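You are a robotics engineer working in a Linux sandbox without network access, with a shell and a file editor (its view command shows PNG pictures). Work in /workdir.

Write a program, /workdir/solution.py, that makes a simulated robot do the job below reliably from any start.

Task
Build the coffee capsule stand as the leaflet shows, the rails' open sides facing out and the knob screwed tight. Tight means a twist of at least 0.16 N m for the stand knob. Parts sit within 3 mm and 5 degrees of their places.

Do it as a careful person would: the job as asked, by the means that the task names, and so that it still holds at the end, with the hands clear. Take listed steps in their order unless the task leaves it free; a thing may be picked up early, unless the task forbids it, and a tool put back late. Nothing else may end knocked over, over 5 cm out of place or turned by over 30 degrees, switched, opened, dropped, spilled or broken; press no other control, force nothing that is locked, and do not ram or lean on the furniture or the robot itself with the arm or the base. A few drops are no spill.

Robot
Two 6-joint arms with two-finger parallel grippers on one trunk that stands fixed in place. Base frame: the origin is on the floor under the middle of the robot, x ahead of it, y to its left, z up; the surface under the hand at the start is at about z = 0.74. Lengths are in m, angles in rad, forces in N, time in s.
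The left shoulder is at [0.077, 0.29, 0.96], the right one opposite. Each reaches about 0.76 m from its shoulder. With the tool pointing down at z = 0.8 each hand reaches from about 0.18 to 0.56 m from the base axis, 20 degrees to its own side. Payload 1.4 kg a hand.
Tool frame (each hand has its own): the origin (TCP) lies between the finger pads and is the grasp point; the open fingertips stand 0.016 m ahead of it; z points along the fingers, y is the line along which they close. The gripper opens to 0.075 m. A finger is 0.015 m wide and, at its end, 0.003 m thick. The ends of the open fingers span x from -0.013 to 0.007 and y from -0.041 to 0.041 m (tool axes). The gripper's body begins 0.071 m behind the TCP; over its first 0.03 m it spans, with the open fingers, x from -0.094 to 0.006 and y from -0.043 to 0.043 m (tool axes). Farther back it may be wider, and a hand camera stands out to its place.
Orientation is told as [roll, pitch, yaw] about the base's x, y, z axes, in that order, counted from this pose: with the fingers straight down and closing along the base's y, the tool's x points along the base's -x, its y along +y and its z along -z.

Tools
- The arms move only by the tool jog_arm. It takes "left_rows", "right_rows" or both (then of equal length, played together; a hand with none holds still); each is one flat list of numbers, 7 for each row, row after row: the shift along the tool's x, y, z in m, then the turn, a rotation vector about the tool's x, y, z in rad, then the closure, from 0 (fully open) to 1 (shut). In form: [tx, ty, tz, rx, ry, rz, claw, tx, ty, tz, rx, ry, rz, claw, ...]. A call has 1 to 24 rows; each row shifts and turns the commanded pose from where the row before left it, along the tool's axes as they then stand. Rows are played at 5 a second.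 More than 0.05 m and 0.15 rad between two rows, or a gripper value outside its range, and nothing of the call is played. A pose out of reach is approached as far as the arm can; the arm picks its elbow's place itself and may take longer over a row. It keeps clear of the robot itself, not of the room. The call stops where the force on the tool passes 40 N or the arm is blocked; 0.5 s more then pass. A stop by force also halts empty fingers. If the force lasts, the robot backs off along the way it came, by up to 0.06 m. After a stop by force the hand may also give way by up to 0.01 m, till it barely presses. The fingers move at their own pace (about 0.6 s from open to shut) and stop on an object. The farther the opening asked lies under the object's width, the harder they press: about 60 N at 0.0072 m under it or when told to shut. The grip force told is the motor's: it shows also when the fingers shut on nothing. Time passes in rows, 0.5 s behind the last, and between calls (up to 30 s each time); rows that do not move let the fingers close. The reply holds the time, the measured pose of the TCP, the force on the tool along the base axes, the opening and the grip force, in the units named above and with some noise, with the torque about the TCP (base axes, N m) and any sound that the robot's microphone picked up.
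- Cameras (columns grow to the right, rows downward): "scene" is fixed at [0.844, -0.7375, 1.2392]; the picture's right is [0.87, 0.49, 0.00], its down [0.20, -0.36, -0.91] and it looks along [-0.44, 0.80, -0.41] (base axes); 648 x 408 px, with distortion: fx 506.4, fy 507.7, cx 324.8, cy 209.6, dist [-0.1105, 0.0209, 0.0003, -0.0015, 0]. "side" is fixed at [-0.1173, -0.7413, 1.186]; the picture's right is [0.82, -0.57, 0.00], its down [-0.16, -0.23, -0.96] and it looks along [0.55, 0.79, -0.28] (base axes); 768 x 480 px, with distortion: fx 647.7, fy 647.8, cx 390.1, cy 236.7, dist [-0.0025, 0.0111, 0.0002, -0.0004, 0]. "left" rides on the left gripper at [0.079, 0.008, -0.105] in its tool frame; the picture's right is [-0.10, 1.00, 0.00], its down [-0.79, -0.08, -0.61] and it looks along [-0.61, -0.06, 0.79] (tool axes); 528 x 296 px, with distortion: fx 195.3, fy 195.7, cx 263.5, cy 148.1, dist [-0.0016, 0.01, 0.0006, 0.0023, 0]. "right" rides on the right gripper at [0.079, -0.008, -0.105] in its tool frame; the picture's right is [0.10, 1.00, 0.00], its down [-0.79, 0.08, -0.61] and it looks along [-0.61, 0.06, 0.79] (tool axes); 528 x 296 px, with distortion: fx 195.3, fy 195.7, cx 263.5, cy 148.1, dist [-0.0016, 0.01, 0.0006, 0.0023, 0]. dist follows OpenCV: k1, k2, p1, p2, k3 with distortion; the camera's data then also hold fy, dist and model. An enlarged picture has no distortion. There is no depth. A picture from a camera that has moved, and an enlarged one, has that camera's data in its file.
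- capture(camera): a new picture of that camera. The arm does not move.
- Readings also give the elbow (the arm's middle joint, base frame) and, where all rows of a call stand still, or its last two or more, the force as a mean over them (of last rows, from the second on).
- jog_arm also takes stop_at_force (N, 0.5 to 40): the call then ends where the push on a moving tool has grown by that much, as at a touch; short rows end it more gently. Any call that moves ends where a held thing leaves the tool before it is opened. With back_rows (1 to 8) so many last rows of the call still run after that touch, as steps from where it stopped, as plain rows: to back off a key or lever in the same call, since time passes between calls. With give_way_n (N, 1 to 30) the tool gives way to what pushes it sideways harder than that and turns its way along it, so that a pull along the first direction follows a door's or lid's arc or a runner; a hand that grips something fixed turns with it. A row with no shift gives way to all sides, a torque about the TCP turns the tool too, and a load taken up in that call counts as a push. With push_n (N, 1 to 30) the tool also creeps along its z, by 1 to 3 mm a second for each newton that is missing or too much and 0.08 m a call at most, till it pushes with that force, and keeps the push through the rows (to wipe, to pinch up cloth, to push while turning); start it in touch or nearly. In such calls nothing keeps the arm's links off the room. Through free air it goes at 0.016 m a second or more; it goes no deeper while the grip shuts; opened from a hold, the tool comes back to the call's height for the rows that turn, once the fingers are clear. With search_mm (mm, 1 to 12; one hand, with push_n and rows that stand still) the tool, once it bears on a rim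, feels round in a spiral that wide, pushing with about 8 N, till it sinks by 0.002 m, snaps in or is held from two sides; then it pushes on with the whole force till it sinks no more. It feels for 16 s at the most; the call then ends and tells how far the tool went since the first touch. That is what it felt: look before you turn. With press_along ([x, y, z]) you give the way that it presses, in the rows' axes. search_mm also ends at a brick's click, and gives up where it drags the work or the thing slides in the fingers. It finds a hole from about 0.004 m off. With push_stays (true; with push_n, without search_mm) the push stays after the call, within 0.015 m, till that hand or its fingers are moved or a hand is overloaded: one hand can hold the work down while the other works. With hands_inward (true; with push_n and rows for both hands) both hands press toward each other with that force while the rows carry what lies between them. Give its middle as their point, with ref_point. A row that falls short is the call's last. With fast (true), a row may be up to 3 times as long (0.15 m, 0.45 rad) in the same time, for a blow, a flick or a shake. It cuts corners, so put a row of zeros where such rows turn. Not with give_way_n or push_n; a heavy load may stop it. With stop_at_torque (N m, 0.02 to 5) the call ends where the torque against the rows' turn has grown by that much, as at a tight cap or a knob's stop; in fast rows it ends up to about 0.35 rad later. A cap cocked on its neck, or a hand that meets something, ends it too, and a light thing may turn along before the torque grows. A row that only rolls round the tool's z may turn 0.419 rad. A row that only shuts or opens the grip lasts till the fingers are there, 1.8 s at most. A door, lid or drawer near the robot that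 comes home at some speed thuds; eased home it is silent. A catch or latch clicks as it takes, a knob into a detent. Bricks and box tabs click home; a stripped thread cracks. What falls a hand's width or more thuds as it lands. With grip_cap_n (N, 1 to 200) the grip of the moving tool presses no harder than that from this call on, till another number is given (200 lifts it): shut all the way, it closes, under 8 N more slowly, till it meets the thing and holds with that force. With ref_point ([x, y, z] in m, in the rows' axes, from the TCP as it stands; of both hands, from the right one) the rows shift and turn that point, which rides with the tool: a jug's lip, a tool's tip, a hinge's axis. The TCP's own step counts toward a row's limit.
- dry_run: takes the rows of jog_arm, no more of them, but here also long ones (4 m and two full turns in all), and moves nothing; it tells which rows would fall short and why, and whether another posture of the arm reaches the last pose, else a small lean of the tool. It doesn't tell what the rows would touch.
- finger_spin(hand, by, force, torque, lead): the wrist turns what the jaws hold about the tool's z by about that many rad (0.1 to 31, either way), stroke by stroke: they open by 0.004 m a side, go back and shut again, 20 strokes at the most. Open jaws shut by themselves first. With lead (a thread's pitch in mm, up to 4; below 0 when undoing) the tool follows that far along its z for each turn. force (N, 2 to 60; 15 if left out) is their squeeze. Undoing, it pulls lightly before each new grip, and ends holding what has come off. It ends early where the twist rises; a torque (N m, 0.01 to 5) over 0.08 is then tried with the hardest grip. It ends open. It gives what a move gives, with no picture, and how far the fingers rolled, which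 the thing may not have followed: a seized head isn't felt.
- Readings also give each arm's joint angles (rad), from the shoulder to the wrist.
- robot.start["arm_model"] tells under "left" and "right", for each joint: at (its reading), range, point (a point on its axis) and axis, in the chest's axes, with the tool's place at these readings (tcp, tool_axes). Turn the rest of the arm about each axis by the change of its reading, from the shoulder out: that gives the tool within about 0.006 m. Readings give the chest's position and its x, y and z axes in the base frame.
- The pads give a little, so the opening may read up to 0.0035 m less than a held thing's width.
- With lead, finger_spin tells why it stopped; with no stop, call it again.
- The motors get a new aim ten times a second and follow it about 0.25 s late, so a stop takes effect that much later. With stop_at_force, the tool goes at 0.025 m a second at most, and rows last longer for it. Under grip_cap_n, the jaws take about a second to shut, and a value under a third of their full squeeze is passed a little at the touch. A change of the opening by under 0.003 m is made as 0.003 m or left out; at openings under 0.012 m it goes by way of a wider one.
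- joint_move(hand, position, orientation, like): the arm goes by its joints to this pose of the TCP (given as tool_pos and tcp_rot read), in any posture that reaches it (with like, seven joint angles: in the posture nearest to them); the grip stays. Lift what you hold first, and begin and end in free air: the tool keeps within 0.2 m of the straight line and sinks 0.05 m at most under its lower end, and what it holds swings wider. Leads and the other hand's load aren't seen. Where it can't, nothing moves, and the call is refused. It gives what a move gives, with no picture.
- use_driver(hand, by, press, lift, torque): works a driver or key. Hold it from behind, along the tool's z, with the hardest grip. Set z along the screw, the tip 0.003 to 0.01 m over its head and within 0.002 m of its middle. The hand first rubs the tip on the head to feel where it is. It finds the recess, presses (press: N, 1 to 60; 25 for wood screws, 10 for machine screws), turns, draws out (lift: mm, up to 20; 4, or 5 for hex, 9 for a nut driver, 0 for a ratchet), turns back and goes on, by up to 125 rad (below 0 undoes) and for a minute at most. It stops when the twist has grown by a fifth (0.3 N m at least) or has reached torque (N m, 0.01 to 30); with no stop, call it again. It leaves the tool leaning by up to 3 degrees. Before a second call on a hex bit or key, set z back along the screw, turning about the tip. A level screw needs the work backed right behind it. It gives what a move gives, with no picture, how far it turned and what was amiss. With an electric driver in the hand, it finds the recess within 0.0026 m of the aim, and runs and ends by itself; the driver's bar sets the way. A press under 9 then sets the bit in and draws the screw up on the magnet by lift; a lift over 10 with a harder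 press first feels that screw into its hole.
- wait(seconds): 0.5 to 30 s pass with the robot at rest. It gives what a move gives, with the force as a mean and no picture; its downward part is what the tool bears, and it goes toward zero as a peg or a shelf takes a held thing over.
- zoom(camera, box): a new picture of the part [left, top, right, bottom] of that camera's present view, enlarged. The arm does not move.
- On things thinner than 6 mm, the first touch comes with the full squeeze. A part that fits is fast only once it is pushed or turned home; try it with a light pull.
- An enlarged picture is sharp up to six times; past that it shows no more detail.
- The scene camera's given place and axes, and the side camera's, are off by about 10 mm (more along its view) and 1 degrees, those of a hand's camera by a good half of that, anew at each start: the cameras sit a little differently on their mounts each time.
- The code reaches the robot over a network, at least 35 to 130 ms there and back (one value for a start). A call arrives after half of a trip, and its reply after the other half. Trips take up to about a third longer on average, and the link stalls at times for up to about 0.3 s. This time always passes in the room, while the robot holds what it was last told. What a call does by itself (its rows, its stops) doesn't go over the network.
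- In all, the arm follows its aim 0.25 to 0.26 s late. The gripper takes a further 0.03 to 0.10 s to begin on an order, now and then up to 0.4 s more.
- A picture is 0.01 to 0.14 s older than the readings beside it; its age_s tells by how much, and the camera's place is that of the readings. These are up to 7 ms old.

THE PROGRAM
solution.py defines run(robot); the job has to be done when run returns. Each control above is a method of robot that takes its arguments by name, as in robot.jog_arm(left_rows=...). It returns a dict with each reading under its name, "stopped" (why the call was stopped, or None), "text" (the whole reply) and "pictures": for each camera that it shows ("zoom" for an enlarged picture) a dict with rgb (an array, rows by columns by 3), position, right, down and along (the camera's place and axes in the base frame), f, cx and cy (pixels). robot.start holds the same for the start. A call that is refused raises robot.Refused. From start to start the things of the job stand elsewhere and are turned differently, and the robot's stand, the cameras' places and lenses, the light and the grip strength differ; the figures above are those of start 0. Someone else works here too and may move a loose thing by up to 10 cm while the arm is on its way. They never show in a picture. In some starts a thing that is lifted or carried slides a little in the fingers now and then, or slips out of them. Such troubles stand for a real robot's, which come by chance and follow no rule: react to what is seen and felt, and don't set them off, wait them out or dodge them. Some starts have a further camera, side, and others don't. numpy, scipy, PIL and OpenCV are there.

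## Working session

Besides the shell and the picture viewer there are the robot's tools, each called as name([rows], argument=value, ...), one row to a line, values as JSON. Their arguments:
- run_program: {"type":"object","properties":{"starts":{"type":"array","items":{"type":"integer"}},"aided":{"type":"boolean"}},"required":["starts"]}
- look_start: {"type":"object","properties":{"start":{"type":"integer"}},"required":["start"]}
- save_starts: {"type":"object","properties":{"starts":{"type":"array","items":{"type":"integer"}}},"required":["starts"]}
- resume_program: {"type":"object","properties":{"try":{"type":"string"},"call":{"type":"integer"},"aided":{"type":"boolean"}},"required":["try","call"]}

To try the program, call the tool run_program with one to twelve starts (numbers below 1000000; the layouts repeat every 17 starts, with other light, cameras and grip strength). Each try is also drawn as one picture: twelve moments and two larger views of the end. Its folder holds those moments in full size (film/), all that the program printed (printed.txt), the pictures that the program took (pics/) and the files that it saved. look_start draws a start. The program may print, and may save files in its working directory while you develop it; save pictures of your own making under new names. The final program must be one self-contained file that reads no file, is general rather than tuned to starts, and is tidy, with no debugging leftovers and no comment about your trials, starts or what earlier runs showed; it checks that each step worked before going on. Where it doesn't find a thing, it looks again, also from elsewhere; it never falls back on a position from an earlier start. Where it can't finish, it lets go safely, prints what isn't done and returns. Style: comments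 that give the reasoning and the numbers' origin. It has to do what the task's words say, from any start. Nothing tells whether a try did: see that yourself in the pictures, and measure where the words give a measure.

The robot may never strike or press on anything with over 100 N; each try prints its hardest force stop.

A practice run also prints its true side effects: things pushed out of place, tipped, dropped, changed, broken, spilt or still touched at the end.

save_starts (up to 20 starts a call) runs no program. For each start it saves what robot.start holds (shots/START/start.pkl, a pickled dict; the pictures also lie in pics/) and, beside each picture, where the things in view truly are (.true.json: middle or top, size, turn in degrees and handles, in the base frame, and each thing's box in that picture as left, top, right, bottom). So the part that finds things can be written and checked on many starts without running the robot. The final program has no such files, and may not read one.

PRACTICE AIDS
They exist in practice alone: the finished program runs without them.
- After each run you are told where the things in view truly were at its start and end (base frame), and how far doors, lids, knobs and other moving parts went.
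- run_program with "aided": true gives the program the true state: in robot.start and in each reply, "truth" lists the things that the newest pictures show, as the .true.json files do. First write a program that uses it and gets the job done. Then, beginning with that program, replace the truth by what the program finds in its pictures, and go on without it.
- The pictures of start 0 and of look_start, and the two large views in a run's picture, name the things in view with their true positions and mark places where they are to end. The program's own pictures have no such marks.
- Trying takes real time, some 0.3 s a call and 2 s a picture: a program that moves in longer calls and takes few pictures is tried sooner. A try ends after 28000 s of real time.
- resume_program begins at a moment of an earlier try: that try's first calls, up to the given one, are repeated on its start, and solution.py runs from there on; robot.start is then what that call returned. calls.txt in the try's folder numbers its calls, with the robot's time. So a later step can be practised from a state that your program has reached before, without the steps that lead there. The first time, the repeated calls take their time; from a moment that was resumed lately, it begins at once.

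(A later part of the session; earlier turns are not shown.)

run_program(starts=[17,18,20,22,23,25,27,30], aided=true)

```text
start 17: the program crashed; ended at 15 s after 17 calls; force stops 0; side effects: none; picture: runs/014_start17/film.png
truly, at the start (base frame, m): thrust bearing middle [0.356, 0.107, 0.756], turned -151.0 degrees; black stand disc middle [0.329, 0.349, 0.764], turned 13.0 degrees; capsule rail middle [0.478, -0.17, 0.821], turned -90.0 degrees; capsule rail middle [0.478, -0.27, 0.821], turned -90.0 degrees; capsule rail middle [0.378, -0.17, 0.821], turned -90.0 degrees; capsule rail middle [0.378, -0.27, 0.821], turned -90.0 degrees; cream stand disc middle [0.51, 0.168, 0.764], turned 46.0 degrees; stand knob middle [0.31, -0.046, 0.763], turned -175.0 degrees; letter flap of flat 8 middle [0.292, -0.596, 1.04], turned to -0.0 degrees (shut 0.0, open 80.0); letter box door of flat 8 middle [0.292, -0.596, 1.007], turned to 0.0 degrees (shut 0.0, open 88.0); letter box lock of flat 8 middle [0.192, -0.61, 0.99], turned to 0.0 degrees (shut 0.0, open 90.0); letter box door of flat 6 middle [0.292, -0.596, 1.132], turned to 0.0 degrees (shut 0.0, open 88.0); letter box lock of flat 7 middle [0.462, -0.61, 0.99], turned to 0.0 degrees (shut 0.0, open 90.0); letter box lock of flat 5 middle [0.462, -0.61, 1.115], turned to 0.0 degrees (shut 0.0, open 90.0); green work board middle [0.43, 0.0, 0.752], turned -90.0 degrees; capsule stand foot middle [0.46, 0.0, 0.845], turned -90.0 degrees
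truly, at the end (base frame, m): thrust bearing middle [0.356, 0.107, 0.756], turned -151.0 degrees; black stand disc middle [0.329, 0.349, 0.764], turned 13.0 degrees; capsule rail middle [0.478, -0.17, 0.821], turned -90.0 degrees; capsule rail middle [0.478, -0.27, 0.821], turned -90.0 degrees; capsule rail middle [0.378, -0.17, 0.821], turned -90.0 degrees; capsule rail middle [0.378, -0.27, 0.821], turned -90.0 degrees; cream stand disc middle [0.51, 0.168, 0.764], turned 46.0 degrees; stand knob middle [0.31, -0.046, 0.763], turned -175.0 degrees; letter box door of flat 8 middle [0.292, -0.596, 1.007], turned to 0.0 degrees (shut 0.0, open 88.0); letter flap of flat 8 middle [0.292, -0.596, 1.04], turned to -0.0 degrees (shut 0.0, open 80.0); letter box door of flat 6 middle [0.292, -0.596, 1.132], turned to 0.0 degrees (shut 0.0, open 88.0); letter box lock of flat 7 middle [0.462, -0.61, 0.99], turned to 0.0 degrees (shut 0.0, open 90.0); letter box lock of flat 5 middle [0.462, -0.61, 1.115], turned to 0.0 degrees (shut 0.0, open 90.0); capsule stand foot middle [0.46, 0.0, 0.845], turned -90.0 degrees; green work board middle [0.43, 0.0, 0.752], turned -90.0 degrees; letter box door of flat 7 middle [0.562, -0.596, 1.007], turned to 0.0 degrees (shut 0.0, open 88.0)
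truly, parts that move: letter flap of flat 8 turns from 0 (shut) to 80 (open) degrees: -0 at the start, -0 to -0 on the way, -0 at the end; letter box door of flat 8 turns from 0 (shut) to 88 (open) degrees: 0 at the start, 0 to 0 on the way, 0 at the end; letter box lock of flat 8 turns from 0 (shut) to 90 (open) degrees: 0 at the start, 0 to 0 on the way, 0 at the end; letter box door of flat 6 turns from 0 (shut) to 88 (open) degrees: 0 at the start, 0 to 0 on the way, 0 at the end; letter box lock of flat 7 turns from 0 (shut) to 90 (open) degrees: 0 at the start, 0 to 0 on the way, 0 at the end; letter box lock of flat 5 turns from 0 (shut) to 90 (open) degrees: 0 at the start, 0 to 0 on the way, 0 at the end; letter box door of flat 7 turns from 0 (shut) to 88 (open) degrees: 0 at the start, 0 to 0 on the way, 0 at the end; letter flap of flat 7 turns from 0 (shut) to 80 (open) degrees: -0 at the start, -0 to -0 on the way, -0 at the end
Traceback (most recent call last):
  File "solution.py", line 2021, in run
    try: _run(SPY)
         ~~~~^^^^^
  File "solution.py", line 1910, in run
    job.build()
    ~~~~~~~~~^^
  File "solution.py", line 1900, in build
    self.advance()
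    ~~~~~~~~~~~~^^
  File "solution.py", line 2068, in adv
    try: _adv(s)
         ~~~~^^^
  File "solution.py", line 1852, in advance
    self.find_stand()
    ~~~~~~~~~~~~~~~^^
  File "solution.py", line 1970, in g
    t=time.process_time(); r=f(s,*a,**k); x=after(s,r,*a); t=time.process_time()-t
                             ~^^^^^^^^^^
  File "solution.py", line 1649, in find_stand
    self.search(probe, self.busy, height=local[2, 3])
    ~~~~~~~~~~~^^^^^^^^^^^^^^^^^^^^^^^^^^^^^^^^^^^^^^
  File "solution.py", line 2054, in search
    try: _search(s,p,*a,**k)
         ~~~~~~~^^^^^^^^^^^^
  File "solution.py", line 1970, in g
    t=time.process_time(); r=f(s,*a,**k); x=after(s,r,*a); t=time.process_time()-t
                             ~^^^^^^^^^^
  File "solution.py", line 1228, in search
    if any(self.confirm(arm, part, poses[:6]) for poses in self.hunches(arm, view, part, lift)[:4]):
                                                           ~~~~~~~~~~~~^^^^^^^^^^^^^^^^^^^^^^^
  File "solution.py", line 2063, in hun
    record(s,arm,[view],{part:None}); truth_log('hunch'); return _hun(s,arm,view,part,lift)
    ~~~~~~^^^^^^^^^^^^^^^^^^^^^^^^^^
  File "solution.py", line 1978, in record
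    with open('states.pkl','ab') as f: pickle.dump(dict(n=SPY.n,arm=arm.side,views=len(views),state=[(b.local,B.index(b.parent) if b.parent else None) for b in B],parts={B.index(p):d for p,d in parts.items()},
                                                                                                                                                                          ~~~~~~~^^^
ValueError: <<run_path>.Part object at 0x7f33bb024650> is not in list

start 18: the program crashed; ended at 15 s after 17 calls; force stops 0; side effects: none; picture: runs/014_start18/film.png
truly, at the start (base frame, m): thrust bearing middle [0.355, 0.085, 0.756], turned 68.0 degrees; black stand disc middle [0.241, 0.007, 0.764], turned -177.0 degrees; capsule rail middle [0.428, -0.22, 0.821], turned -90.0 degrees; capsule rail middle [0.428, -0.32, 0.821], turned -90.0 degrees; capsule rail middle [0.328, -0.22, 0.821], turned -90.0 degrees; capsule rail middle [0.328, -0.32, 0.821], turned -90.0 degrees; cream stand disc middle [0.519, 0.2, 0.764], turned 68.0 degrees; stand knob middle [0.277, -0.123, 0.763], turned -122.0 degrees; capsule stand foot middle [0.41, -0.05, 0.845], turned -90.0 degrees; green work board middle [0.38, -0.05, 0.752], turned -90.0 degrees
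truly, at the end (base frame, m): thrust bearing middle [0.355, 0.085, 0.756], turned 68.0 degrees; black stand disc middle [0.241, 0.007, 0.764], turned -177.0 degrees; capsule rail middle [0.428, -0.22, 0.821], turned -90.0 degrees; capsule rail middle [0.428, -0.32, 0.821], turned -90.0 degrees; capsule rail middle [0.328, -0.22, 0.821], turned -90.0 degrees; capsule rail middle [0.328, -0.32, 0.821], turned -90.0 degrees; cream stand disc middle [0.519, 0.2, 0.764], turned 68.0 degrees; stand knob middle [0.277, -0.123, 0.763], turned -122.0 degrees; capsule stand foot middle [0.41, -0.05, 0.845], turned -90.0 degrees; green work board middle [0.38, -0.05, 0.752], turned -90.0 degrees; letter box door of flat 8 middle [0.242, -0.646, 1.007], turned to 0.0 degrees (shut 0.0, open 88.0); letter flap of flat 8 middle [0.242, -0.646, 1.04], turned to -0.0 degrees (shut 0.0, open 80.0); letter box lock of flat 7 middle [0.412, -0.66, 0.99], turned to 0.0 degrees (shut 0.0, open 90.0); letter box door of flat 7 middle [0.512, -0.646, 1.007], turned to 0.0 degrees (shut 0.0, open 88.0); letter box lock of flat 5 middle [0.412, -0.66, 1.115], turned to 0.0 degrees (shut 0.0, open 90.0); letter flap of flat 7 middle [0.512, -0.646, 1.04], turned to -0.0 degrees (shut 0.0, open 80.0)
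truly, parts that move: letter box door of flat 8 turns from 0 (shut) to 88 (open) degrees: 0 at the start, 0 to 0 on the way, 0 at the end; letter flap of flat 8 turns from 0 (shut) to 80 (open) degrees: -0 at the start, -0 to -0 on the way, -0 at the end; letter box door of flat 6 turns from 0 (shut) to 88 (open) degrees: 0 at the start, 0 to 0 on the way, 0 at the end; letter flap of flat 6 turns from 0 (shut) to 80 (open) degrees: -0 at the start, -0 to -0 on the way, -0 at the end; letter box lock of flat 7 turns from 0 (shut) to 90 (open) degrees: 0 at the start, 0 to 0 on the way, 0 at the end; letter box lock of flat 5 turns from 0 (shut) to 90 (open) degrees: 0 at the start, 0 to 0 on the way, 0 at the end; letter box lock of flat 8 turns from 0 (shut) to 90 (open) degrees: 0 at the start, 0 to 0 on the way, 0 at the end; letter box door of flat 7 turns from 0 (shut) to 88 (open) degrees: 0 at the start, 0 to 0 on the way, 0 at the end
Traceback (most recent call last):
  File "solution.py", line 2021, in run
    try: _run(SPY)
         ~~~~^^^^^
  File "solution.py", line 1910, in run
    job.build()
    ~~~~~~~~~^^
  File "solution.py", line 1900, in build
    self.advance()
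    ~~~~~~~~~~~~^^
  File "solution.py", line 2068, in adv
    try: _adv(s)
         ~~~~^^^
  File "solution.py", line 1852, in advance
    self.find_stand()
    ~~~~~~~~~~~~~~~^^
  File "solution.py", line 1970, in g
    t=time.process_time(); r=f(s,*a,**k); x=after(s,r,*a); t=time.process_time()-t
                             ~^^^^^^^^^^
  File "solution.py", line 1649, in find_stand
    self.search(probe, self.busy, height=local[2, 3])
    ~~~~~~~~~~~^^^^^^^^^^^^^^^^^^^^^^^^^^^^^^^^^^^^^^
  File "solution.py", line 2054, in search
    try: _search(s,p,*a,**k)
         ~~~~~~~^^^^^^^^^^^^
  File "solution.py", line 1970, in g
    t=time.process_time(); r=f(s,*a,**k); x=after(s,r,*a); t=time.process_time()-t
                             ~^^^^^^^^^^
  File "solution.py", line 1228, in search
    if any(self.confirm(arm, part, poses[:6]) for poses in self.hunches(arm, view, part, lift)[:4]):
                                                           ~~~~~~~~~~~~^^^^^^^^^^^^^^^^^^^^^^^
  File "solution.py", line 2063, in hun
    record(s,arm,[view],{part:None}); truth_log('hunch'); return _hun(s,arm,view,part,lift)
    ~~~~~~^^^^^^^^^^^^^^^^^^^^^^^^^^
  File "solution.py", line 1978, in record
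    with open('states.pkl','ab') as f: pickle.dump(dict(n=SPY.n,arm=arm.side,views=len(views),state=[(b.local,B.index(b.parent) if b.parent else None) for b in B],parts={B.index(p):d for p,d in parts.items()},
                                                                                                                                                                          ~~~~~~~^^^
ValueError: <<run_path>.Part object at 0x7f8c048b4650> is not in list

start 20: the program crashed; ended at 14 s after 17 calls; force stops 0; side effects: none; picture: runs/014_start20/film.png
truly, at the start (base frame, m): thrust bearing middle [0.293, 0.039, 0.756], turned 18.0 degrees; black stand disc middle [0.312, 0.236, 0.764], turned -122.0 degrees; capsule rail middle [0.478, -0.17, 0.821], turned -90.0 degrees; capsule rail middle [0.478, -0.27, 0.821], turned -90.0 degrees; capsule rail middle [0.378, -0.17, 0.821], turned -90.0 degrees; capsule rail middle [0.378, -0.27, 0.821], turned -90.0 degrees; cream stand disc middle [0.579, 0.186, 0.764], turned -132.0 degrees; stand knob middle [0.368, -0.019, 0.763], turned 144.0 degrees; capsule stand foot middle [0.46, 0.0, 0.845], turned -90.0 degrees; green work board middle [0.43, 0.0, 0.752], turned -90.0 degrees
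truly, at the end (base frame, m): thrust bearing middle [0.293, 0.039, 0.756], turned 18.0 degrees; black stand disc middle [0.312, 0.236, 0.764], turned -122.0 degrees; capsule rail middle [0.478, -0.17, 0.821], turned -90.0 degrees; capsule rail middle [0.478, -0.27, 0.821], turned -90.0 degrees; capsule rail middle [0.378, -0.17, 0.821], turned -90.0 degrees; capsule rail middle [0.378, -0.27, 0.821], turned -90.0 degrees; cream stand disc middle [0.579, 0.186, 0.764], turned -132.0 degrees; stand knob middle [0.368, -0.019, 0.763], turned 144.0 degrees; letter box door of flat 8 middle [0.292, -0.596, 1.007], turned to 0.0 degrees (shut 0.0, open 88.0); letter flap of flat 8 middle [0.292, -0.596, 1.04], turned to -0.0 degrees (shut 0.0, open 80.0); letter box door of flat 6 middle [0.292, -0.596, 1.132], turned to 0.0 degrees (shut 0.0, open 88.0); letter box lock of flat 7 middle [0.462, -0.61, 0.99], turned to 0.0 degrees (shut 0.0, open 90.0); letter flap of flat 6 middle [0.292, -0.596, 1.165], turned to -0.0 degrees (shut 0.0, open 80.0); letter box door of flat 7 middle [0.562, -0.596, 1.007], turned to 0.0 degrees (shut 0.0, open 88.0); capsule stand foot middle [0.46, 0.0, 0.845], turned -90.0 degrees; letter flap of flat 7 middle [0.562, -0.596, 1.04], turned to -0.0 degrees (shut 0.0, open 80.0)
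truly, parts that move: letter box door of flat 8 turns from 0 (shut) to 88 (open) degrees: 0 at the start, 0 to 0 on the way, 0 at the end; letter flap of flat 8 turns from 0 (shut) to 80 (open) degrees: -0 at the start, -0 to -0 on the way, -0 at the end; letter box door of flat 6 turns from 0 (shut) to 88 (open) degrees: 0 at the start, 0 to 0 on the way, 0 at the end; letter flap of flat 6 turns from 0 (shut) to 80 (open) degrees: -0 at the start, -0 to -0 on the way, -0 at the end; letter box lock of flat 7 turns from 0 (shut) to 90 (open) degrees: 0 at the start, 0 to 0 on the way, 0 at the end; letter box door of flat 7 turns from 0 (shut) to 88 (open) degrees: 0 at the start, 0 to 0 on the way, 0 at the end; letter box lock of flat 8 turns from 0 (shut) to 90 (open) degrees: 0 at the start, 0 to 0 on the way, 0 at the end; letter flap of flat 7 turns from 0 (shut) to 80 (open) degrees: -0 at the start, -0 to -0 on the way, -0 at the end
Traceback (most recent call last):
  File "solution.py", line 2021, in run
    try: _run(SPY)
         ~~~~^^^^^
  File "solution.py", line 1910, in run
    job.build()
    ~~~~~~~~~^^
  File "solution.py", line 1900, in build
    self.advance()
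    ~~~~~~~~~~~~^^
  File "solution.py", line 2068, in adv
    try: _adv(s)
         ~~~~^^^
  File "solution.py", line 1852, in advance
    self.find_stand()
    ~~~~~~~~~~~~~~~^^
  File "solution.py", line 1970, in g
    t=time.process_time(); r=f(s,*a,**k); x=after(s,r,*a); t=time.process_time()-t
                             ~^^^^^^^^^^
  File "solution.py", line 1649, in find_stand
    self.search(probe, self.busy, height=local[2, 3])
    ~~~~~~~~~~~^^^^^^^^^^^^^^^^^^^^^^^^^^^^^^^^^^^^^^
  File "solution.py", line 2054, in search
    try: _search(s,p,*a,**k)
         ~~~~~~~^^^^^^^^^^^^
  File "solution.py", line 1970, in g
    t=time.process_time(); r=f(s,*a,**k); x=after(s,r,*a); t=time.process_time()-t
                             ~^^^^^^^^^^
  File "solution.py", line 1228, in search
    if any(self.confirm(arm, part, poses[:6]) for poses in self.hunches(arm, view, part, lift)[:4]):
                                                           ~~~~~~~~~~~~^^^^^^^^^^^^^^^^^^^^^^^
  File "solution.py", line 2063, in hun
    record(s,arm,[view],{part:None}); truth_log('hunch'); return _hun(s,arm,view,part,lift)
    ~~~~~~^^^^^^^^^^^^^^^^^^^^^^^^^^
  File "solution.py", line 1978, in record
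    with open('states.pkl','ab') as f: pickle.dump(dict(n=SPY.n,arm=arm.side,views=len(views),state=[(b.local,B.index(b.parent) if b.parent else None) for b in B],parts={B.index(p):d for p,d in parts.items()},
                                                                                                                                                                          ~~~~~~~^^^
ValueError: <<run_path>.Part object at 0x7f8356e9c650> is not in list

start 22: the program crashed; ended at 16 s after 17 calls; force stops 0; side effects: none; picture: runs/014_start22/film.png
truly, at the start (base frame, m): thrust bearing middle [0.265, 0.11, 0.754], turned 53.0 degrees; black stand disc middle [0.355, 0.326, 0.764], turned -123.0 degrees; capsule rail middle [0.478, -0.17, 0.821], turned -90.0 degrees; capsule rail middle [0.478, -0.27, 0.821], turned -90.0 degrees; capsule rail middle [0.378, -0.17, 0.821], turned -90.0 degrees; capsule rail middle [0.378, -0.27, 0.821], turned -90.0 degrees; cream stand disc middle [0.563, 0.188, 0.764], turned -116.0 degrees; stand knob middle [0.351, 0.084, 0.763], turned -80.0 degrees; green work board middle [0.43, 0.0, 0.752], turned -90.0 degrees; capsule stand foot middle [0.46, 0.0, 0.845], turned -90.0 degrees
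truly, at the end (base frame, m): thrust bearing middle [0.265, 0.11, 0.754], turned 53.0 degrees; black stand disc middle [0.355, 0.326, 0.764], turned -123.0 degrees; capsule rail middle [0.478, -0.17, 0.821], turned -90.0 degrees; capsule rail middle [0.478, -0.27, 0.821], turned -90.0 degrees; capsule rail middle [0.378, -0.17, 0.821], turned -90.0 degrees; capsule rail middle [0.378, -0.27, 0.821], turned -90.0 degrees; cream stand disc middle [0.563, 0.188, 0.764], turned -116.0 degrees; stand knob middle [0.351, 0.084, 0.763], turned -80.0 degrees; letter box door of flat 8 middle [0.292, -0.596, 1.007], turned to 0.0 degrees (shut 0.0, open 88.0); letter flap of flat 8 middle [0.292, -0.596, 1.04], turned to -0.0 degrees (shut 0.0, open 80.0); letter box door of flat 6 middle [0.292, -0.596, 1.132], turned to 0.0 degrees (shut 0.0, open 88.0); letter box lock of flat 7 middle [0.462, -0.61, 0.99], turned to 0.0 degrees (shut 0.0, open 90.0); letter box lock of flat 8 middle [0.192, -0.61, 0.99], turned to 0.0 degrees (shut 0.0, open 90.0); letter flap of flat 6 middle [0.292, -0.596, 1.165], turned to -0.0 degrees (shut 0.0, open 80.0); letter box lock of flat 6 middle [0.192, -0.61, 1.115], turned to 0.0 degrees (shut 0.0, open 90.0); capsule stand foot middle [0.46, 0.0, 0.845], turned -90.0 degrees
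truly, parts that move: letter box door of flat 8 turns from 0 (shut) to 88 (open) degrees: 0 at the start, 0 to 0 on the way, 0 at the end; letter flap of flat 8 turns from 0 (shut) to 80 (open) degrees: -0 at the start, -0 to -0 on the way, -0 at the end; letter box door of flat 6 turns from 0 (shut) to 88 (open) degrees: 0 at the start, 0 to 0 on the way, 0 at the end; letter box lock of flat 8 turns from 0 (shut) to 90 (open) degrees: 0 at the start, 0 to 0 on the way, 0 at the end; letter flap of flat 6 turns from 0 (shut) to 80 (open) degrees: -0 at the start, -0 to -0 on the way, -0 at the end; letter box lock of flat 6 turns from 0 (shut) to 90 (open) degrees: 0 at the start, 0 to 0 on the way, 0 at the end; letter box lock of flat 7 turns from 0 (shut) to 90 (open) degrees: 0 at the start, 0 to 0 on the way, 0 at the end
Traceback (most recent call last):
  File "solution.py", line 2021, in run
    try: _run(SPY)
         ~~~~^^^^^
  File "solution.py", line 1910, in run
    job.build()
    ~~~~~~~~~^^
  File "solution.py", line 1900, in build
    self.advance()
    ~~~~~~~~~~~~^^
  File "solution.py", line 2068, in adv
    try: _adv(s)
         ~~~~^^^
  File "solution.py", line 1852, in advance
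    self.find_stand()
    ~~~~~~~~~~~~~~~^^
  File "solution.py", line 1970, in g
    t=time.process_time(); r=f(s,*a,**k); x=after(s,r,*a); t=time.process_time()-t
                             ~^^^^^^^^^^
  File "solution.py", line 1649, in find_stand
    self.search(probe, self.busy, height=local[2, 3])
    ~~~~~~~~~~~^^^^^^^^^^^^^^^^^^^^^^^^^^^^^^^^^^^^^^
  File "solution.py", line 2054, in search
    try: _search(s,p,*a,**k)
         ~~~~~~~^^^^^^^^^^^^
  File "solution.py", line 1970, in g
    t=time.process_time(); r=f(s,*a,**k); x=after(s,r,*a); t=time.process_time()-t
                             ~^^^^^^^^^^
  File "solution.py", line 1228, in search
    if any(self.confirm(arm, part, poses[:6]) for poses in self.hunches(arm, view, part, lift)[:4]):
                                                           ~~~~~~~~~~~~^^^^^^^^^^^^^^^^^^^^^^^
  File "solution.py", line 2063, in hun
    record(s,arm,[view],{part:None}); truth_log('hunch'); return _hun(s,arm,view,part,lift)
    ~~~~~~^^^^^^^^^^^^^^^^^^^^^^^^^^
  File "solution.py", line 1978, in record
    with open('states.pkl','ab') as f: pickle.dump(dict(n=SPY.n,arm=arm.side,views=len(views),state=[(b.local,B.index(b.parent) if b.parent else None) for b in B],parts={B.index(p):d for p,d in parts.items()},
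                                                                                                                                                                          ~~~~~~~^^^
ValueError: <<run_path>.Part object at 0x7f3e879f4450> is not in list

start 23: the program crashed; ended at 14 s after 17 calls; force stops 0; side effects: none; picture: runs/014_start23/film.png
truly, at the start (base frame, m): thrust bearing middle [0.569, -0.179, 0.756], turned -73.0 degrees; black stand disc middle [0.322, 0.065, 0.764], turned 83.0 degrees; capsule rail middle [0.478, -0.27, 0.821], turned -90.0 degrees; capsule rail middle [0.478, -0.37, 0.821], turned -90.0 degrees; capsule rail middle [0.378, -0.27, 0.821], turned -90.0 degrees; capsule rail middle [0.378, -0.37, 0.821], turned -90.0 degrees; cream stand disc middle [0.531, 0.141, 0.764], turned 16.0 degrees; stand knob middle [0.346, -0.106, 0.763], turned 158.0 degrees; capsule stand foot middle [0.46, -0.1, 0.845], turned -90.0 degrees; green work board middle [0.43, -0.1, 0.752], turned -90.0 degrees
truly, at the end (base frame, m): thrust bearing middle [0.569, -0.179, 0.756], turned -73.0 degrees; black stand disc middle [0.322, 0.065, 0.764], turned 83.0 degrees; capsule rail middle [0.478, -0.27, 0.821], turned -90.0 degrees; capsule rail middle [0.478, -0.37, 0.821], turned -90.0 degrees; capsule rail middle [0.378, -0.27, 0.821], turned -90.0 degrees; capsule rail middle [0.378, -0.37, 0.821], turned -90.0 degrees; cream stand disc middle [0.531, 0.141, 0.764], turned 16.0 degrees; stand knob middle [0.346, -0.106, 0.763], turned 158.0 degrees; capsule stand foot middle [0.46, -0.1, 0.845], turned -90.0 degrees; green work board middle [0.43, -0.1, 0.752], turned -90.0 degrees
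truly, parts that move: letter box door of flat 8 turns from 0 (shut) to 88 (open) degrees: 0 at the start, 0 to 0 on the way, 0 at the end; letter flap of flat 8 turns from 0 (shut) to 80 (open) degrees: -0 at the start, -0 to -0 on the way, -0 at the end
Traceback (most recent call last):
  File "solution.py", line 2021, in run
    try: _run(SPY)
         ~~~~^^^^^
  File "solution.py", line 1910, in run
    job.build()
    ~~~~~~~~~^^
  File "solution.py", line 1900, in build
    self.advance()
    ~~~~~~~~~~~~^^
  File "solution.py", line 2068, in adv
    try: _adv(s)
         ~~~~^^^
  File "solution.py", line 1852, in advance
    self.find_stand()
    ~~~~~~~~~~~~~~~^^
  File "solution.py", line 1970, in g
    t=time.process_time(); r=f(s,*a,**k); x=after(s,r,*a); t=time.process_time()-t
                             ~^^^^^^^^^^
  File "solution.py", line 1649, in find_stand
    self.search(probe, self.busy, height=local[2, 3])
    ~~~~~~~~~~~^^^^^^^^^^^^^^^^^^^^^^^^^^^^^^^^^^^^^^
  File "solution.py", line 2054, in search
    try: _search(s,p,*a,**k)
         ~~~~~~~^^^^^^^^^^^^
  File "solution.py", line 1970, in g
    t=time.process_time(); r=f(s,*a,**k); x=after(s,r,*a); t=time.process_time()-t
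                             ~^^^^^^^^^^
  File "solution.py", line 1228, in search
    if any(self.confirm(arm, part, poses[:6]) for poses in self.hunches(arm, view, part, lift)[:4]):
                                                           ~~~~~~~~~~~~^^^^^^^^^^^^^^^^^^^^^^^
  File "solution.py", line 2063, in hun
    record(s,arm,[view],{part:None}); truth_log('hunch'); return _hun(s,arm,view,part,lift)
    ~~~~~~^^^^^^^^^^^^^^^^^^^^^^^^^^
  File "solution.py", line 1978, in record
    with open('states.pkl','ab') as f: pickle.dump(dict(n=SPY.n,arm=arm.side,views=len(views),state=[(b.local,B.index(b.parent) if b.parent else None) for b in B],parts={B.index(p):d for p,d in parts.items()},
                                                                                                                                                                          ~~~~~~~^^^
ValueError: <<run_path>.Part object at 0x7f2882224650> is not in list

start 25: the program crashed; ended at 14 s after 17 calls; force stops 0; side effects: none; picture: runs/014_start25/film.png
truly, at the start (base frame, m): thrust bearing middle [0.327, -0.037, 0.756], turned 162.0 degrees; black stand disc middle [0.426, 0.264, 0.764], turned 10.0 degrees; capsule rail middle [0.528, -0.22, 0.821], turned -90.0 degrees; capsule rail middle [0.528, -0.32, 0.821], turned -90.0 degrees; capsule rail middle [0.428, -0.22, 0.821], turned -90.0 degrees; capsule rail middle [0.428, -0.32, 0.821], turned -90.0 degrees; cream stand disc middle [0.622, 0.115, 0.764], turned 35.0 degrees; stand knob middle [0.372, 0.05, 0.763], turned -14.0 degrees; green work board middle [0.48, -0.05, 0.752], turned -90.0 degrees; capsule stand foot middle [0.51, -0.05, 0.845], turned -90.0 degrees; letter box door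 of flat 8 middle [0.342, -0.646, 1.007], turned to 0.0 degrees (shut 0.0, open 88.0); letter flap of flat 8 middle [0.342, -0.646, 1.04], turned to -0.0 degrees (shut 0.0, open 80.0); letter box door of flat 6 middle [0.342, -0.646, 1.132], turned to 0.0 degrees (shut 0.0, open 88.0)
truly, at the end (base frame, m): thrust bearing middle [0.327, -0.037, 0.756], turned 162.0 degrees; black stand disc middle [0.426, 0.264, 0.764], turned 10.0 degrees; capsule rail middle [0.528, -0.22, 0.821], turned -90.0 degrees; capsule rail middle [0.528, -0.32, 0.821], turned -90.0 degrees; capsule rail middle [0.428, -0.22, 0.821], turned -90.0 degrees; capsule rail middle [0.428, -0.32, 0.821], turned -90.0 degrees; cream stand disc middle [0.622, 0.115, 0.764], turned 35.0 degrees; stand knob middle [0.372, 0.05, 0.763], turned -14.0 degrees; letter box door of flat 8 middle [0.342, -0.646, 1.007], turned to 0.0 degrees (shut 0.0, open 88.0); letter flap of flat 8 middle [0.342, -0.646, 1.04], turned to -0.0 degrees (shut 0.0, open 80.0); letter box door of flat 6 middle [0.342, -0.646, 1.132], turned to 0.0 degrees (shut 0.0, open 88.0); green work board middle [0.48, -0.05, 0.752], turned -90.0 degrees; capsule stand foot middle [0.51, -0.05, 0.845], turned -90.0 degrees
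truly, parts that move: letter box door of flat 8 turns from 0 (shut) to 88 (open) degrees: 0 at the start, 0 to 0 on the way, 0 at the end; letter flap of flat 8 turns from 0 (shut) to 80 (open) degrees: -0 at the start, -0 to -0 on the way, -0 at the end; letter box door of flat 6 turns from 0 (shut) to 88 (open) degrees: 0 at the start, 0 to 0 on the way, 0 at the end; letter box lock of flat 8 turns from 0 (shut) to 90 (open) degrees: 0 at the start, 0 to 0 on the way, 0 at the end
Traceback (most recent call last):
  File "solution.py", line 2021, in run
    try: _run(SPY)
         ~~~~^^^^^
  File "solution.py", line 1910, in run
    job.build()
    ~~~~~~~~~^^
  File "solution.py", line 1900, in build
    self.advance()
    ~~~~~~~~~~~~^^
  File "solution.py", line 2068, in adv
    try: _adv(s)
         ~~~~^^^
  File "solution.py", line 1852, in advance
    self.find_stand()
    ~~~~~~~~~~~~~~~^^
  File "solution.py", line 1970, in g
    t=time.process_time(); r=f(s,*a,**k); x=after(s,r,*a); t=time.process_time()-t
                             ~^^^^^^^^^^
  File "solution.py", line 1649, in find_stand
    self.search(probe, self.busy, height=local[2, 3])
    ~~~~~~~~~~~^^^^^^^^^^^^^^^^^^^^^^^^^^^^^^^^^^^^^^
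  File "solution.py", line 2054, in search
    try: _search(s,p,*a,**k)
         ~~~~~~~^^^^^^^^^^^^
  File "solution.py", line 1970, in g
    t=time.process_time(); r=f(s,*a,**k); x=after(s,r,*a); t=time.process_time()-t
                             ~^^^^^^^^^^
  File "solution.py", line 1228, in search
    if any(self.confirm(arm, part, poses[:6]) for poses in self.hunches(arm, view, part, lift)[:4]):
                                                           ~~~~~~~~~~~~^^^^^^^^^^^^^^^^^^^^^^^
  File "solution.py", line 2063, in hun
    record(s,arm,[view],{part:None}); truth_log('hunch'); return _hun(s,arm,view,part,lift)
    ~~~~~~^^^^^^^^^^^^^^^^^^^^^^^^^^
  File "solution.py", line 1978, in record
    with open('states.pkl','ab') as f: pickle.dump(dict(n=SPY.n,arm=arm.side,views=len(views),state=[(b.local,B.index(b.parent) if b.parent else None) for b in B],parts={B.index(p):d for p,d in parts.items()},
                                                                                                                                                                          ~~~~~~~^^^
ValueError: <<run_path>.Part object at 0x7f12554b4450> is not in list

start 27: the program crashed; ended at 14 s after 17 calls; force stops 0; side effects: none; picture: runs/014_start27/film.png
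truly, at the start (base frame, m): thrust bearing middle [0.322, 0.198, 0.756], turned 167.0 degrees; black stand disc middle [0.267, 0.381, 0.764], turned -20.0 degrees; capsule rail middle [0.428, -0.12, 0.821], turned -90.0 degrees; capsule rail middle [0.428, -0.22, 0.821], turned -90.0 degrees; capsule rail middle [0.328, -0.12, 0.821], turned -90.0 degrees; capsule rail middle [0.328, -0.22, 0.821], turned -90.0 degrees; cream stand disc middle [0.466, 0.351, 0.764], turned -83.0 degrees; stand knob middle [0.304, 0.051, 0.763], turned 35.0 degrees; letter box door of flat 8 middle [0.242, -0.546, 1.007], turned to 0.0 degrees (shut 0.0, open 88.0); letter flap of flat 8 middle [0.242, -0.546, 1.04], turned to -0.0 degrees (shut 0.0, open 80.0); letter box lock of flat 8 middle [0.142, -0.56, 0.99], turned to 0.0 degrees (shut 0.0, open 90.0); letter box door of flat 6 middle [0.242, -0.546, 1.132], turned to 0.0 degrees (shut 0.0, open 88.0); letter flap of flat 6 middle [0.242, -0.546, 1.165], turned to -0.0 degrees (shut 0.0, open 80.0); letter box lock of flat 5 middle [0.412, -0.56, 1.115], turned to 0.0 degrees (shut 0.0, open 90.0); letter box lock of flat 6 middle [0.142, -0.56, 1.115], turned to 0.0 degrees (shut 0.0, open 90.0); letter box door of flat 7 middle [0.512, -0.546, 1.007], turned to 0.0 degrees (shut 0.0, open 88.0)
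truly, at the end (base frame, m): thrust bearing middle [0.322, 0.198, 0.756], turned 167.0 degrees; black stand disc middle [0.267, 0.381, 0.764], turned -20.0 degrees; capsule rail middle [0.428, -0.12, 0.821], turned -90.0 degrees; capsule rail middle [0.428, -0.22, 0.821], turned -90.0 degrees; capsule rail middle [0.328, -0.12, 0.821], turned -90.0 degrees; capsule rail middle [0.328, -0.22, 0.821], turned -90.0 degrees; cream stand disc middle [0.466, 0.351, 0.764], turned -83.0 degrees; stand knob middle [0.304, 0.051, 0.763], turned 35.0 degrees; letter box door of flat 8 middle [0.242, -0.546, 1.007], turned to 0.0 degrees (shut 0.0, open 88.0); letter box lock of flat 7 middle [0.412, -0.56, 0.99], turned to 0.0 degrees (shut 0.0, open 90.0); letter flap of flat 8 middle [0.242, -0.546, 1.04], turned to -0.0 degrees (shut 0.0, open 80.0); letter box lock of flat 5 middle [0.412, -0.56, 1.115], turned to 0.0 degrees (shut 0.0, open 90.0); letter box door of flat 7 middle [0.512, -0.546, 1.007], turned to 0.0 degrees (shut 0.0, open 88.0); letter box door of flat 6 middle [0.242, -0.546, 1.132], turned to 0.0 degrees (shut 0.0, open 88.0); letter flap of flat 7 middle [0.512, -0.546, 1.04], turned to -0.0 degrees (shut 0.0, open 80.0); capsule stand foot middle [0.41, 0.05, 0.845], turned -90.0 degrees
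truly, parts that move: letter box door of flat 8 turns from 0 (shut) to 88 (open) degrees: 0 at the start, 0 to 0 on the way, 0 at the end; letter flap of flat 8 turns from 0 (shut) to 80 (open) degrees: -0 at the start, -0 to -0 on the way, -0 at the end; letter box lock of flat 8 turns from 0 (shut) to 90 (open) degrees: 0 at the start, 0 to 0 on the way, 0 at the end; letter box door of flat 6 turns from 0 (shut) to 88 (open) degrees: 0 at the start, 0 to 0 on the way, 0 at the end; letter flap of flat 6 turns from 0 (shut) to 80 (open) degrees: -0 at the start, -0 to -0 on the way, -0 at the end; letter box lock of flat 5 turns from 0 (shut) to 90 (open) degrees: 0 at the start, 0 to 0 on the way, 0 at the end; letter box lock of flat 6 turns from 0 (shut) to 90 (open) degrees: 0 at the start, 0 to 0 on the way, 0 at the end; letter box door of flat 7 turns from 0 (shut) to 88 (open) degrees: 0 at the start, 0 to 0 on the way, 0 at the end
Traceback (most recent call last):
  File "solution.py", line 2021, in run
    try: _run(SPY)
         ~~~~^^^^^
  File "solution.py", line 1910, in run
    job.build()
    ~~~~~~~~~^^
  File "solution.py", line 1900, in build
    self.advance()
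    ~~~~~~~~~~~~^^
  File "solution.py", line 2068, in adv
    try: _adv(s)
         ~~~~^^^
  File "solution.py", line 1852, in advance
    self.find_stand()
    ~~~~~~~~~~~~~~~^^
  File "solution.py", line 1970, in g
    t=time.process_time(); r=f(s,*a,**k); x=after(s,r,*a); t=time.process_time()-t
                             ~^^^^^^^^^^
  File "solution.py", line 1649, in find_stand
    self.search(probe, self.busy, height=local[2, 3])
    ~~~~~~~~~~~^^^^^^^^^^^^^^^^^^^^^^^^^^^^^^^^^^^^^^
  File "solution.py", line 2054, in search
    try: _search(s,p,*a,**k)
         ~~~~~~~^^^^^^^^^^^^
  File "solution.py", line 1970, in g
    t=time.process_time(); r=f(s,*a,**k); x=after(s,r,*a); t=time.process_time()-t
                             ~^^^^^^^^^^
  File "solution.py", line 1228, in search
    if any(self.confirm(arm, part, poses[:6]) for poses in self.hunches(arm, view, part, lift)[:4]):
                                                           ~~~~~~~~~~~~^^^^^^^^^^^^^^^^^^^^^^^
  File "solution.py", line 2063, in hun
    record(s,arm,[view],{part:None}); truth_log('hunch'); return _hun(s,arm,view,part,lift)
    ~~~~~~^^^^^^^^^^^^^^^^^^^^^^^^^^
  File "solution.py", line 1978, in record
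    with open('states.pkl','ab') as f: pickle.dump(dict(n=SPY.n,arm=arm.side,views=len(views),state=[(b.local,B.index(b.parent) if b.parent else None) for b in B],parts={B.index(p):d for p,d in parts.items()},
                                                                                                                                                                          ~~~~~~~^^^
ValueError: <<run_path>.Part object at 0x7f6c9909c450> is not in list

start 30: the program crashed; ended at 14 s after 17 calls; force stops 0; side effects: none; picture: runs/014_start30/film.png
truly, at the start (base frame, m): thrust bearing middle [0.337, 0.142, 0.756], turned -14.0 degrees; black stand disc middle [0.38, 0.319, 0.764], turned 106.0 degrees; capsule rail middle [0.528, -0.07, 0.821], turned -90.0 degrees; capsule rail middle [0.528, -0.17, 0.821], turned -90.0 degrees; capsule rail middle [0.428, -0.07, 0.821], turned -90.0 degrees; capsule rail middle [0.428, -0.17, 0.821], turned -90.0 degrees; cream stand disc middle [0.572, 0.271, 0.764], turned -37.0 degrees; stand knob middle [0.373, 0.065, 0.763], turned -55.0 degrees; capsule stand foot middle [0.51, 0.1, 0.845], turned -90.0 degrees; green work board middle [0.48, 0.1, 0.752], turned -90.0 degrees; letter box door of flat 8 middle [0.342, -0.496, 1.007], turned to 0.0 degrees (shut 0.0, open 88.0); letter flap of flat 8 middle [0.342, -0.496, 1.04], turned to -0.0 degrees (shut 0.0, open 80.0)
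truly, at the end (base frame, m): thrust bearing middle [0.337, 0.142, 0.756], turned -14.0 degrees; black stand disc middle [0.38, 0.319, 0.764], turned 106.0 degrees; capsule rail middle [0.528, -0.07, 0.821], turned -90.0 degrees; capsule rail middle [0.528, -0.17, 0.821], turned -90.0 degrees; capsule rail middle [0.428, -0.07, 0.821], turned -90.0 degrees; capsule rail middle [0.428, -0.17, 0.821], turned -90.0 degrees; cream stand disc middle [0.572, 0.271, 0.764], turned -37.0 degrees; stand knob middle [0.373, 0.065, 0.763], turned -55.0 degrees; letter box door of flat 8 middle [0.342, -0.496, 1.007], turned to 0.0 degrees (shut 0.0, open 88.0); letter flap of flat 8 middle [0.342, -0.496, 1.04], turned to -0.0 degrees (shut 0.0, open 80.0); letter box lock of flat 8 middle [0.242, -0.51, 0.99], turned to 0.0 degrees (shut 0.0, open 90.0); letter box door of flat 6 middle [0.342, -0.496, 1.132], turned to 0.0 degrees (shut 0.0, open 88.0); letter box lock of flat 6 middle [0.242, -0.51, 1.115], turned to 0.0 degrees (shut 0.0, open 90.0); letter flap of flat 6 middle [0.342, -0.496, 1.165], turned to -0.0 degrees (shut 0.0, open 80.0); letter box lock of flat 7 middle [0.512, -0.51, 0.99], turned to 0.0 degrees (shut 0.0, open 90.0); letter box lock of flat 5 middle [0.512, -0.51, 1.115], turned to 0.0 degrees (shut 0.0, open 90.0)
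truly, parts that move: letter box door of flat 8 turns from 0 (shut) to 88 (open) degrees: 0 at the start, 0 to 0 on the way, 0 at the end; letter flap of flat 8 turns from 0 (shut) to 80 (open) degrees: -0 at the start, -0 to -0 on the way, -0 at the end; letter box lock of flat 8 turns from 0 (shut) to 90 (open) degrees: 0 at the start, 0 to 0 on the way, 0 at the end; letter box door of flat 6 turns from 0 (shut) to 88 (open) degrees: 0 at the start, 0 to 0 on the way, 0 at the end; letter box lock of flat 6 turns from 0 (shut) to 90 (open) degrees: 0 at the start, 0 to 0 on the way, 0 at the end; letter flap of flat 6 turns from 0 (shut) to 80 (open) degrees: -0 at the start, -0 to -0 on the way, -0 at the end; letter box lock of flat 7 turns from 0 (shut) to 90 (open) degrees: 0 at the start, 0 to 0 on the way, 0 at the end; letter box lock of flat 5 turns from 0 (shut) to 90 (open) degrees: 0 at the start, 0 to 0 on the way, 0 at the end
Traceback (most recent call last):
  File "solution.py", line 2021, in run
    try: _run(SPY)
         ~~~~^^^^^
  File "solution.py", line 1910, in run
    job.build()
    ~~~~~~~~~^^
  File "solution.py", line 1900, in build
    self.advance()
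    ~~~~~~~~~~~~^^
  File "solution.py", line 2068, in adv
    try: _adv(s)
         ~~~~^^^
  File "solution.py", line 1852, in advance
    self.find_stand()
    ~~~~~~~~~~~~~~~^^
  File "solution.py", line 1970, in g
    t=time.process_time(); r=f(s,*a,**k); x=after(s,r,*a); t=time.process_time()-t
                             ~^^^^^^^^^^
  File "solution.py", line 1649, in find_stand
    self.search(probe, self.busy, height=local[2, 3])
    ~~~~~~~~~~~^^^^^^^^^^^^^^^^^^^^^^^^^^^^^^^^^^^^^^
  File "solution.py", line 2054, in search
    try: _search(s,p,*a,**k)
         ~~~~~~~^^^^^^^^^^^^
  File "solution.py", line 1970, in g
    t=time.process_time(); r=f(s,*a,**k); x=after(s,r,*a); t=time.process_time()-t
                             ~^^^^^^^^^^
  File "solution.py", line 1228, in search
    if any(self.confirm(arm, part, poses[:6]) for poses in self.hunches(arm, view, part, lift)[:4]):
                                                           ~~~~~~~~~~~~^^^^^^^^^^^^^^^^^^^^^^^
  File "solution.py", line 2063, in hun
    record(s,arm,[view],{part:None}); truth_log('hunch'); return _hun(s,arm,view,part,lift)
    ~~~~~~^^^^^^^^^^^^^^^^^^^^^^^^^^
  File "solution.py", line 1978, in record
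    with open('states.pkl','ab') as f: pickle.dump(dict(n=SPY.n,arm=arm.side,views=len(views),state=[(b.local,B.index(b.parent) if b.parent else None) for b in B],parts={B.index(p):d for p,d in parts.items()},
                                                                                                                                                                          ~~~~~~~^^^
ValueError: <<run_path>.Part object at 0x7f8e68b94450> is not in list
```

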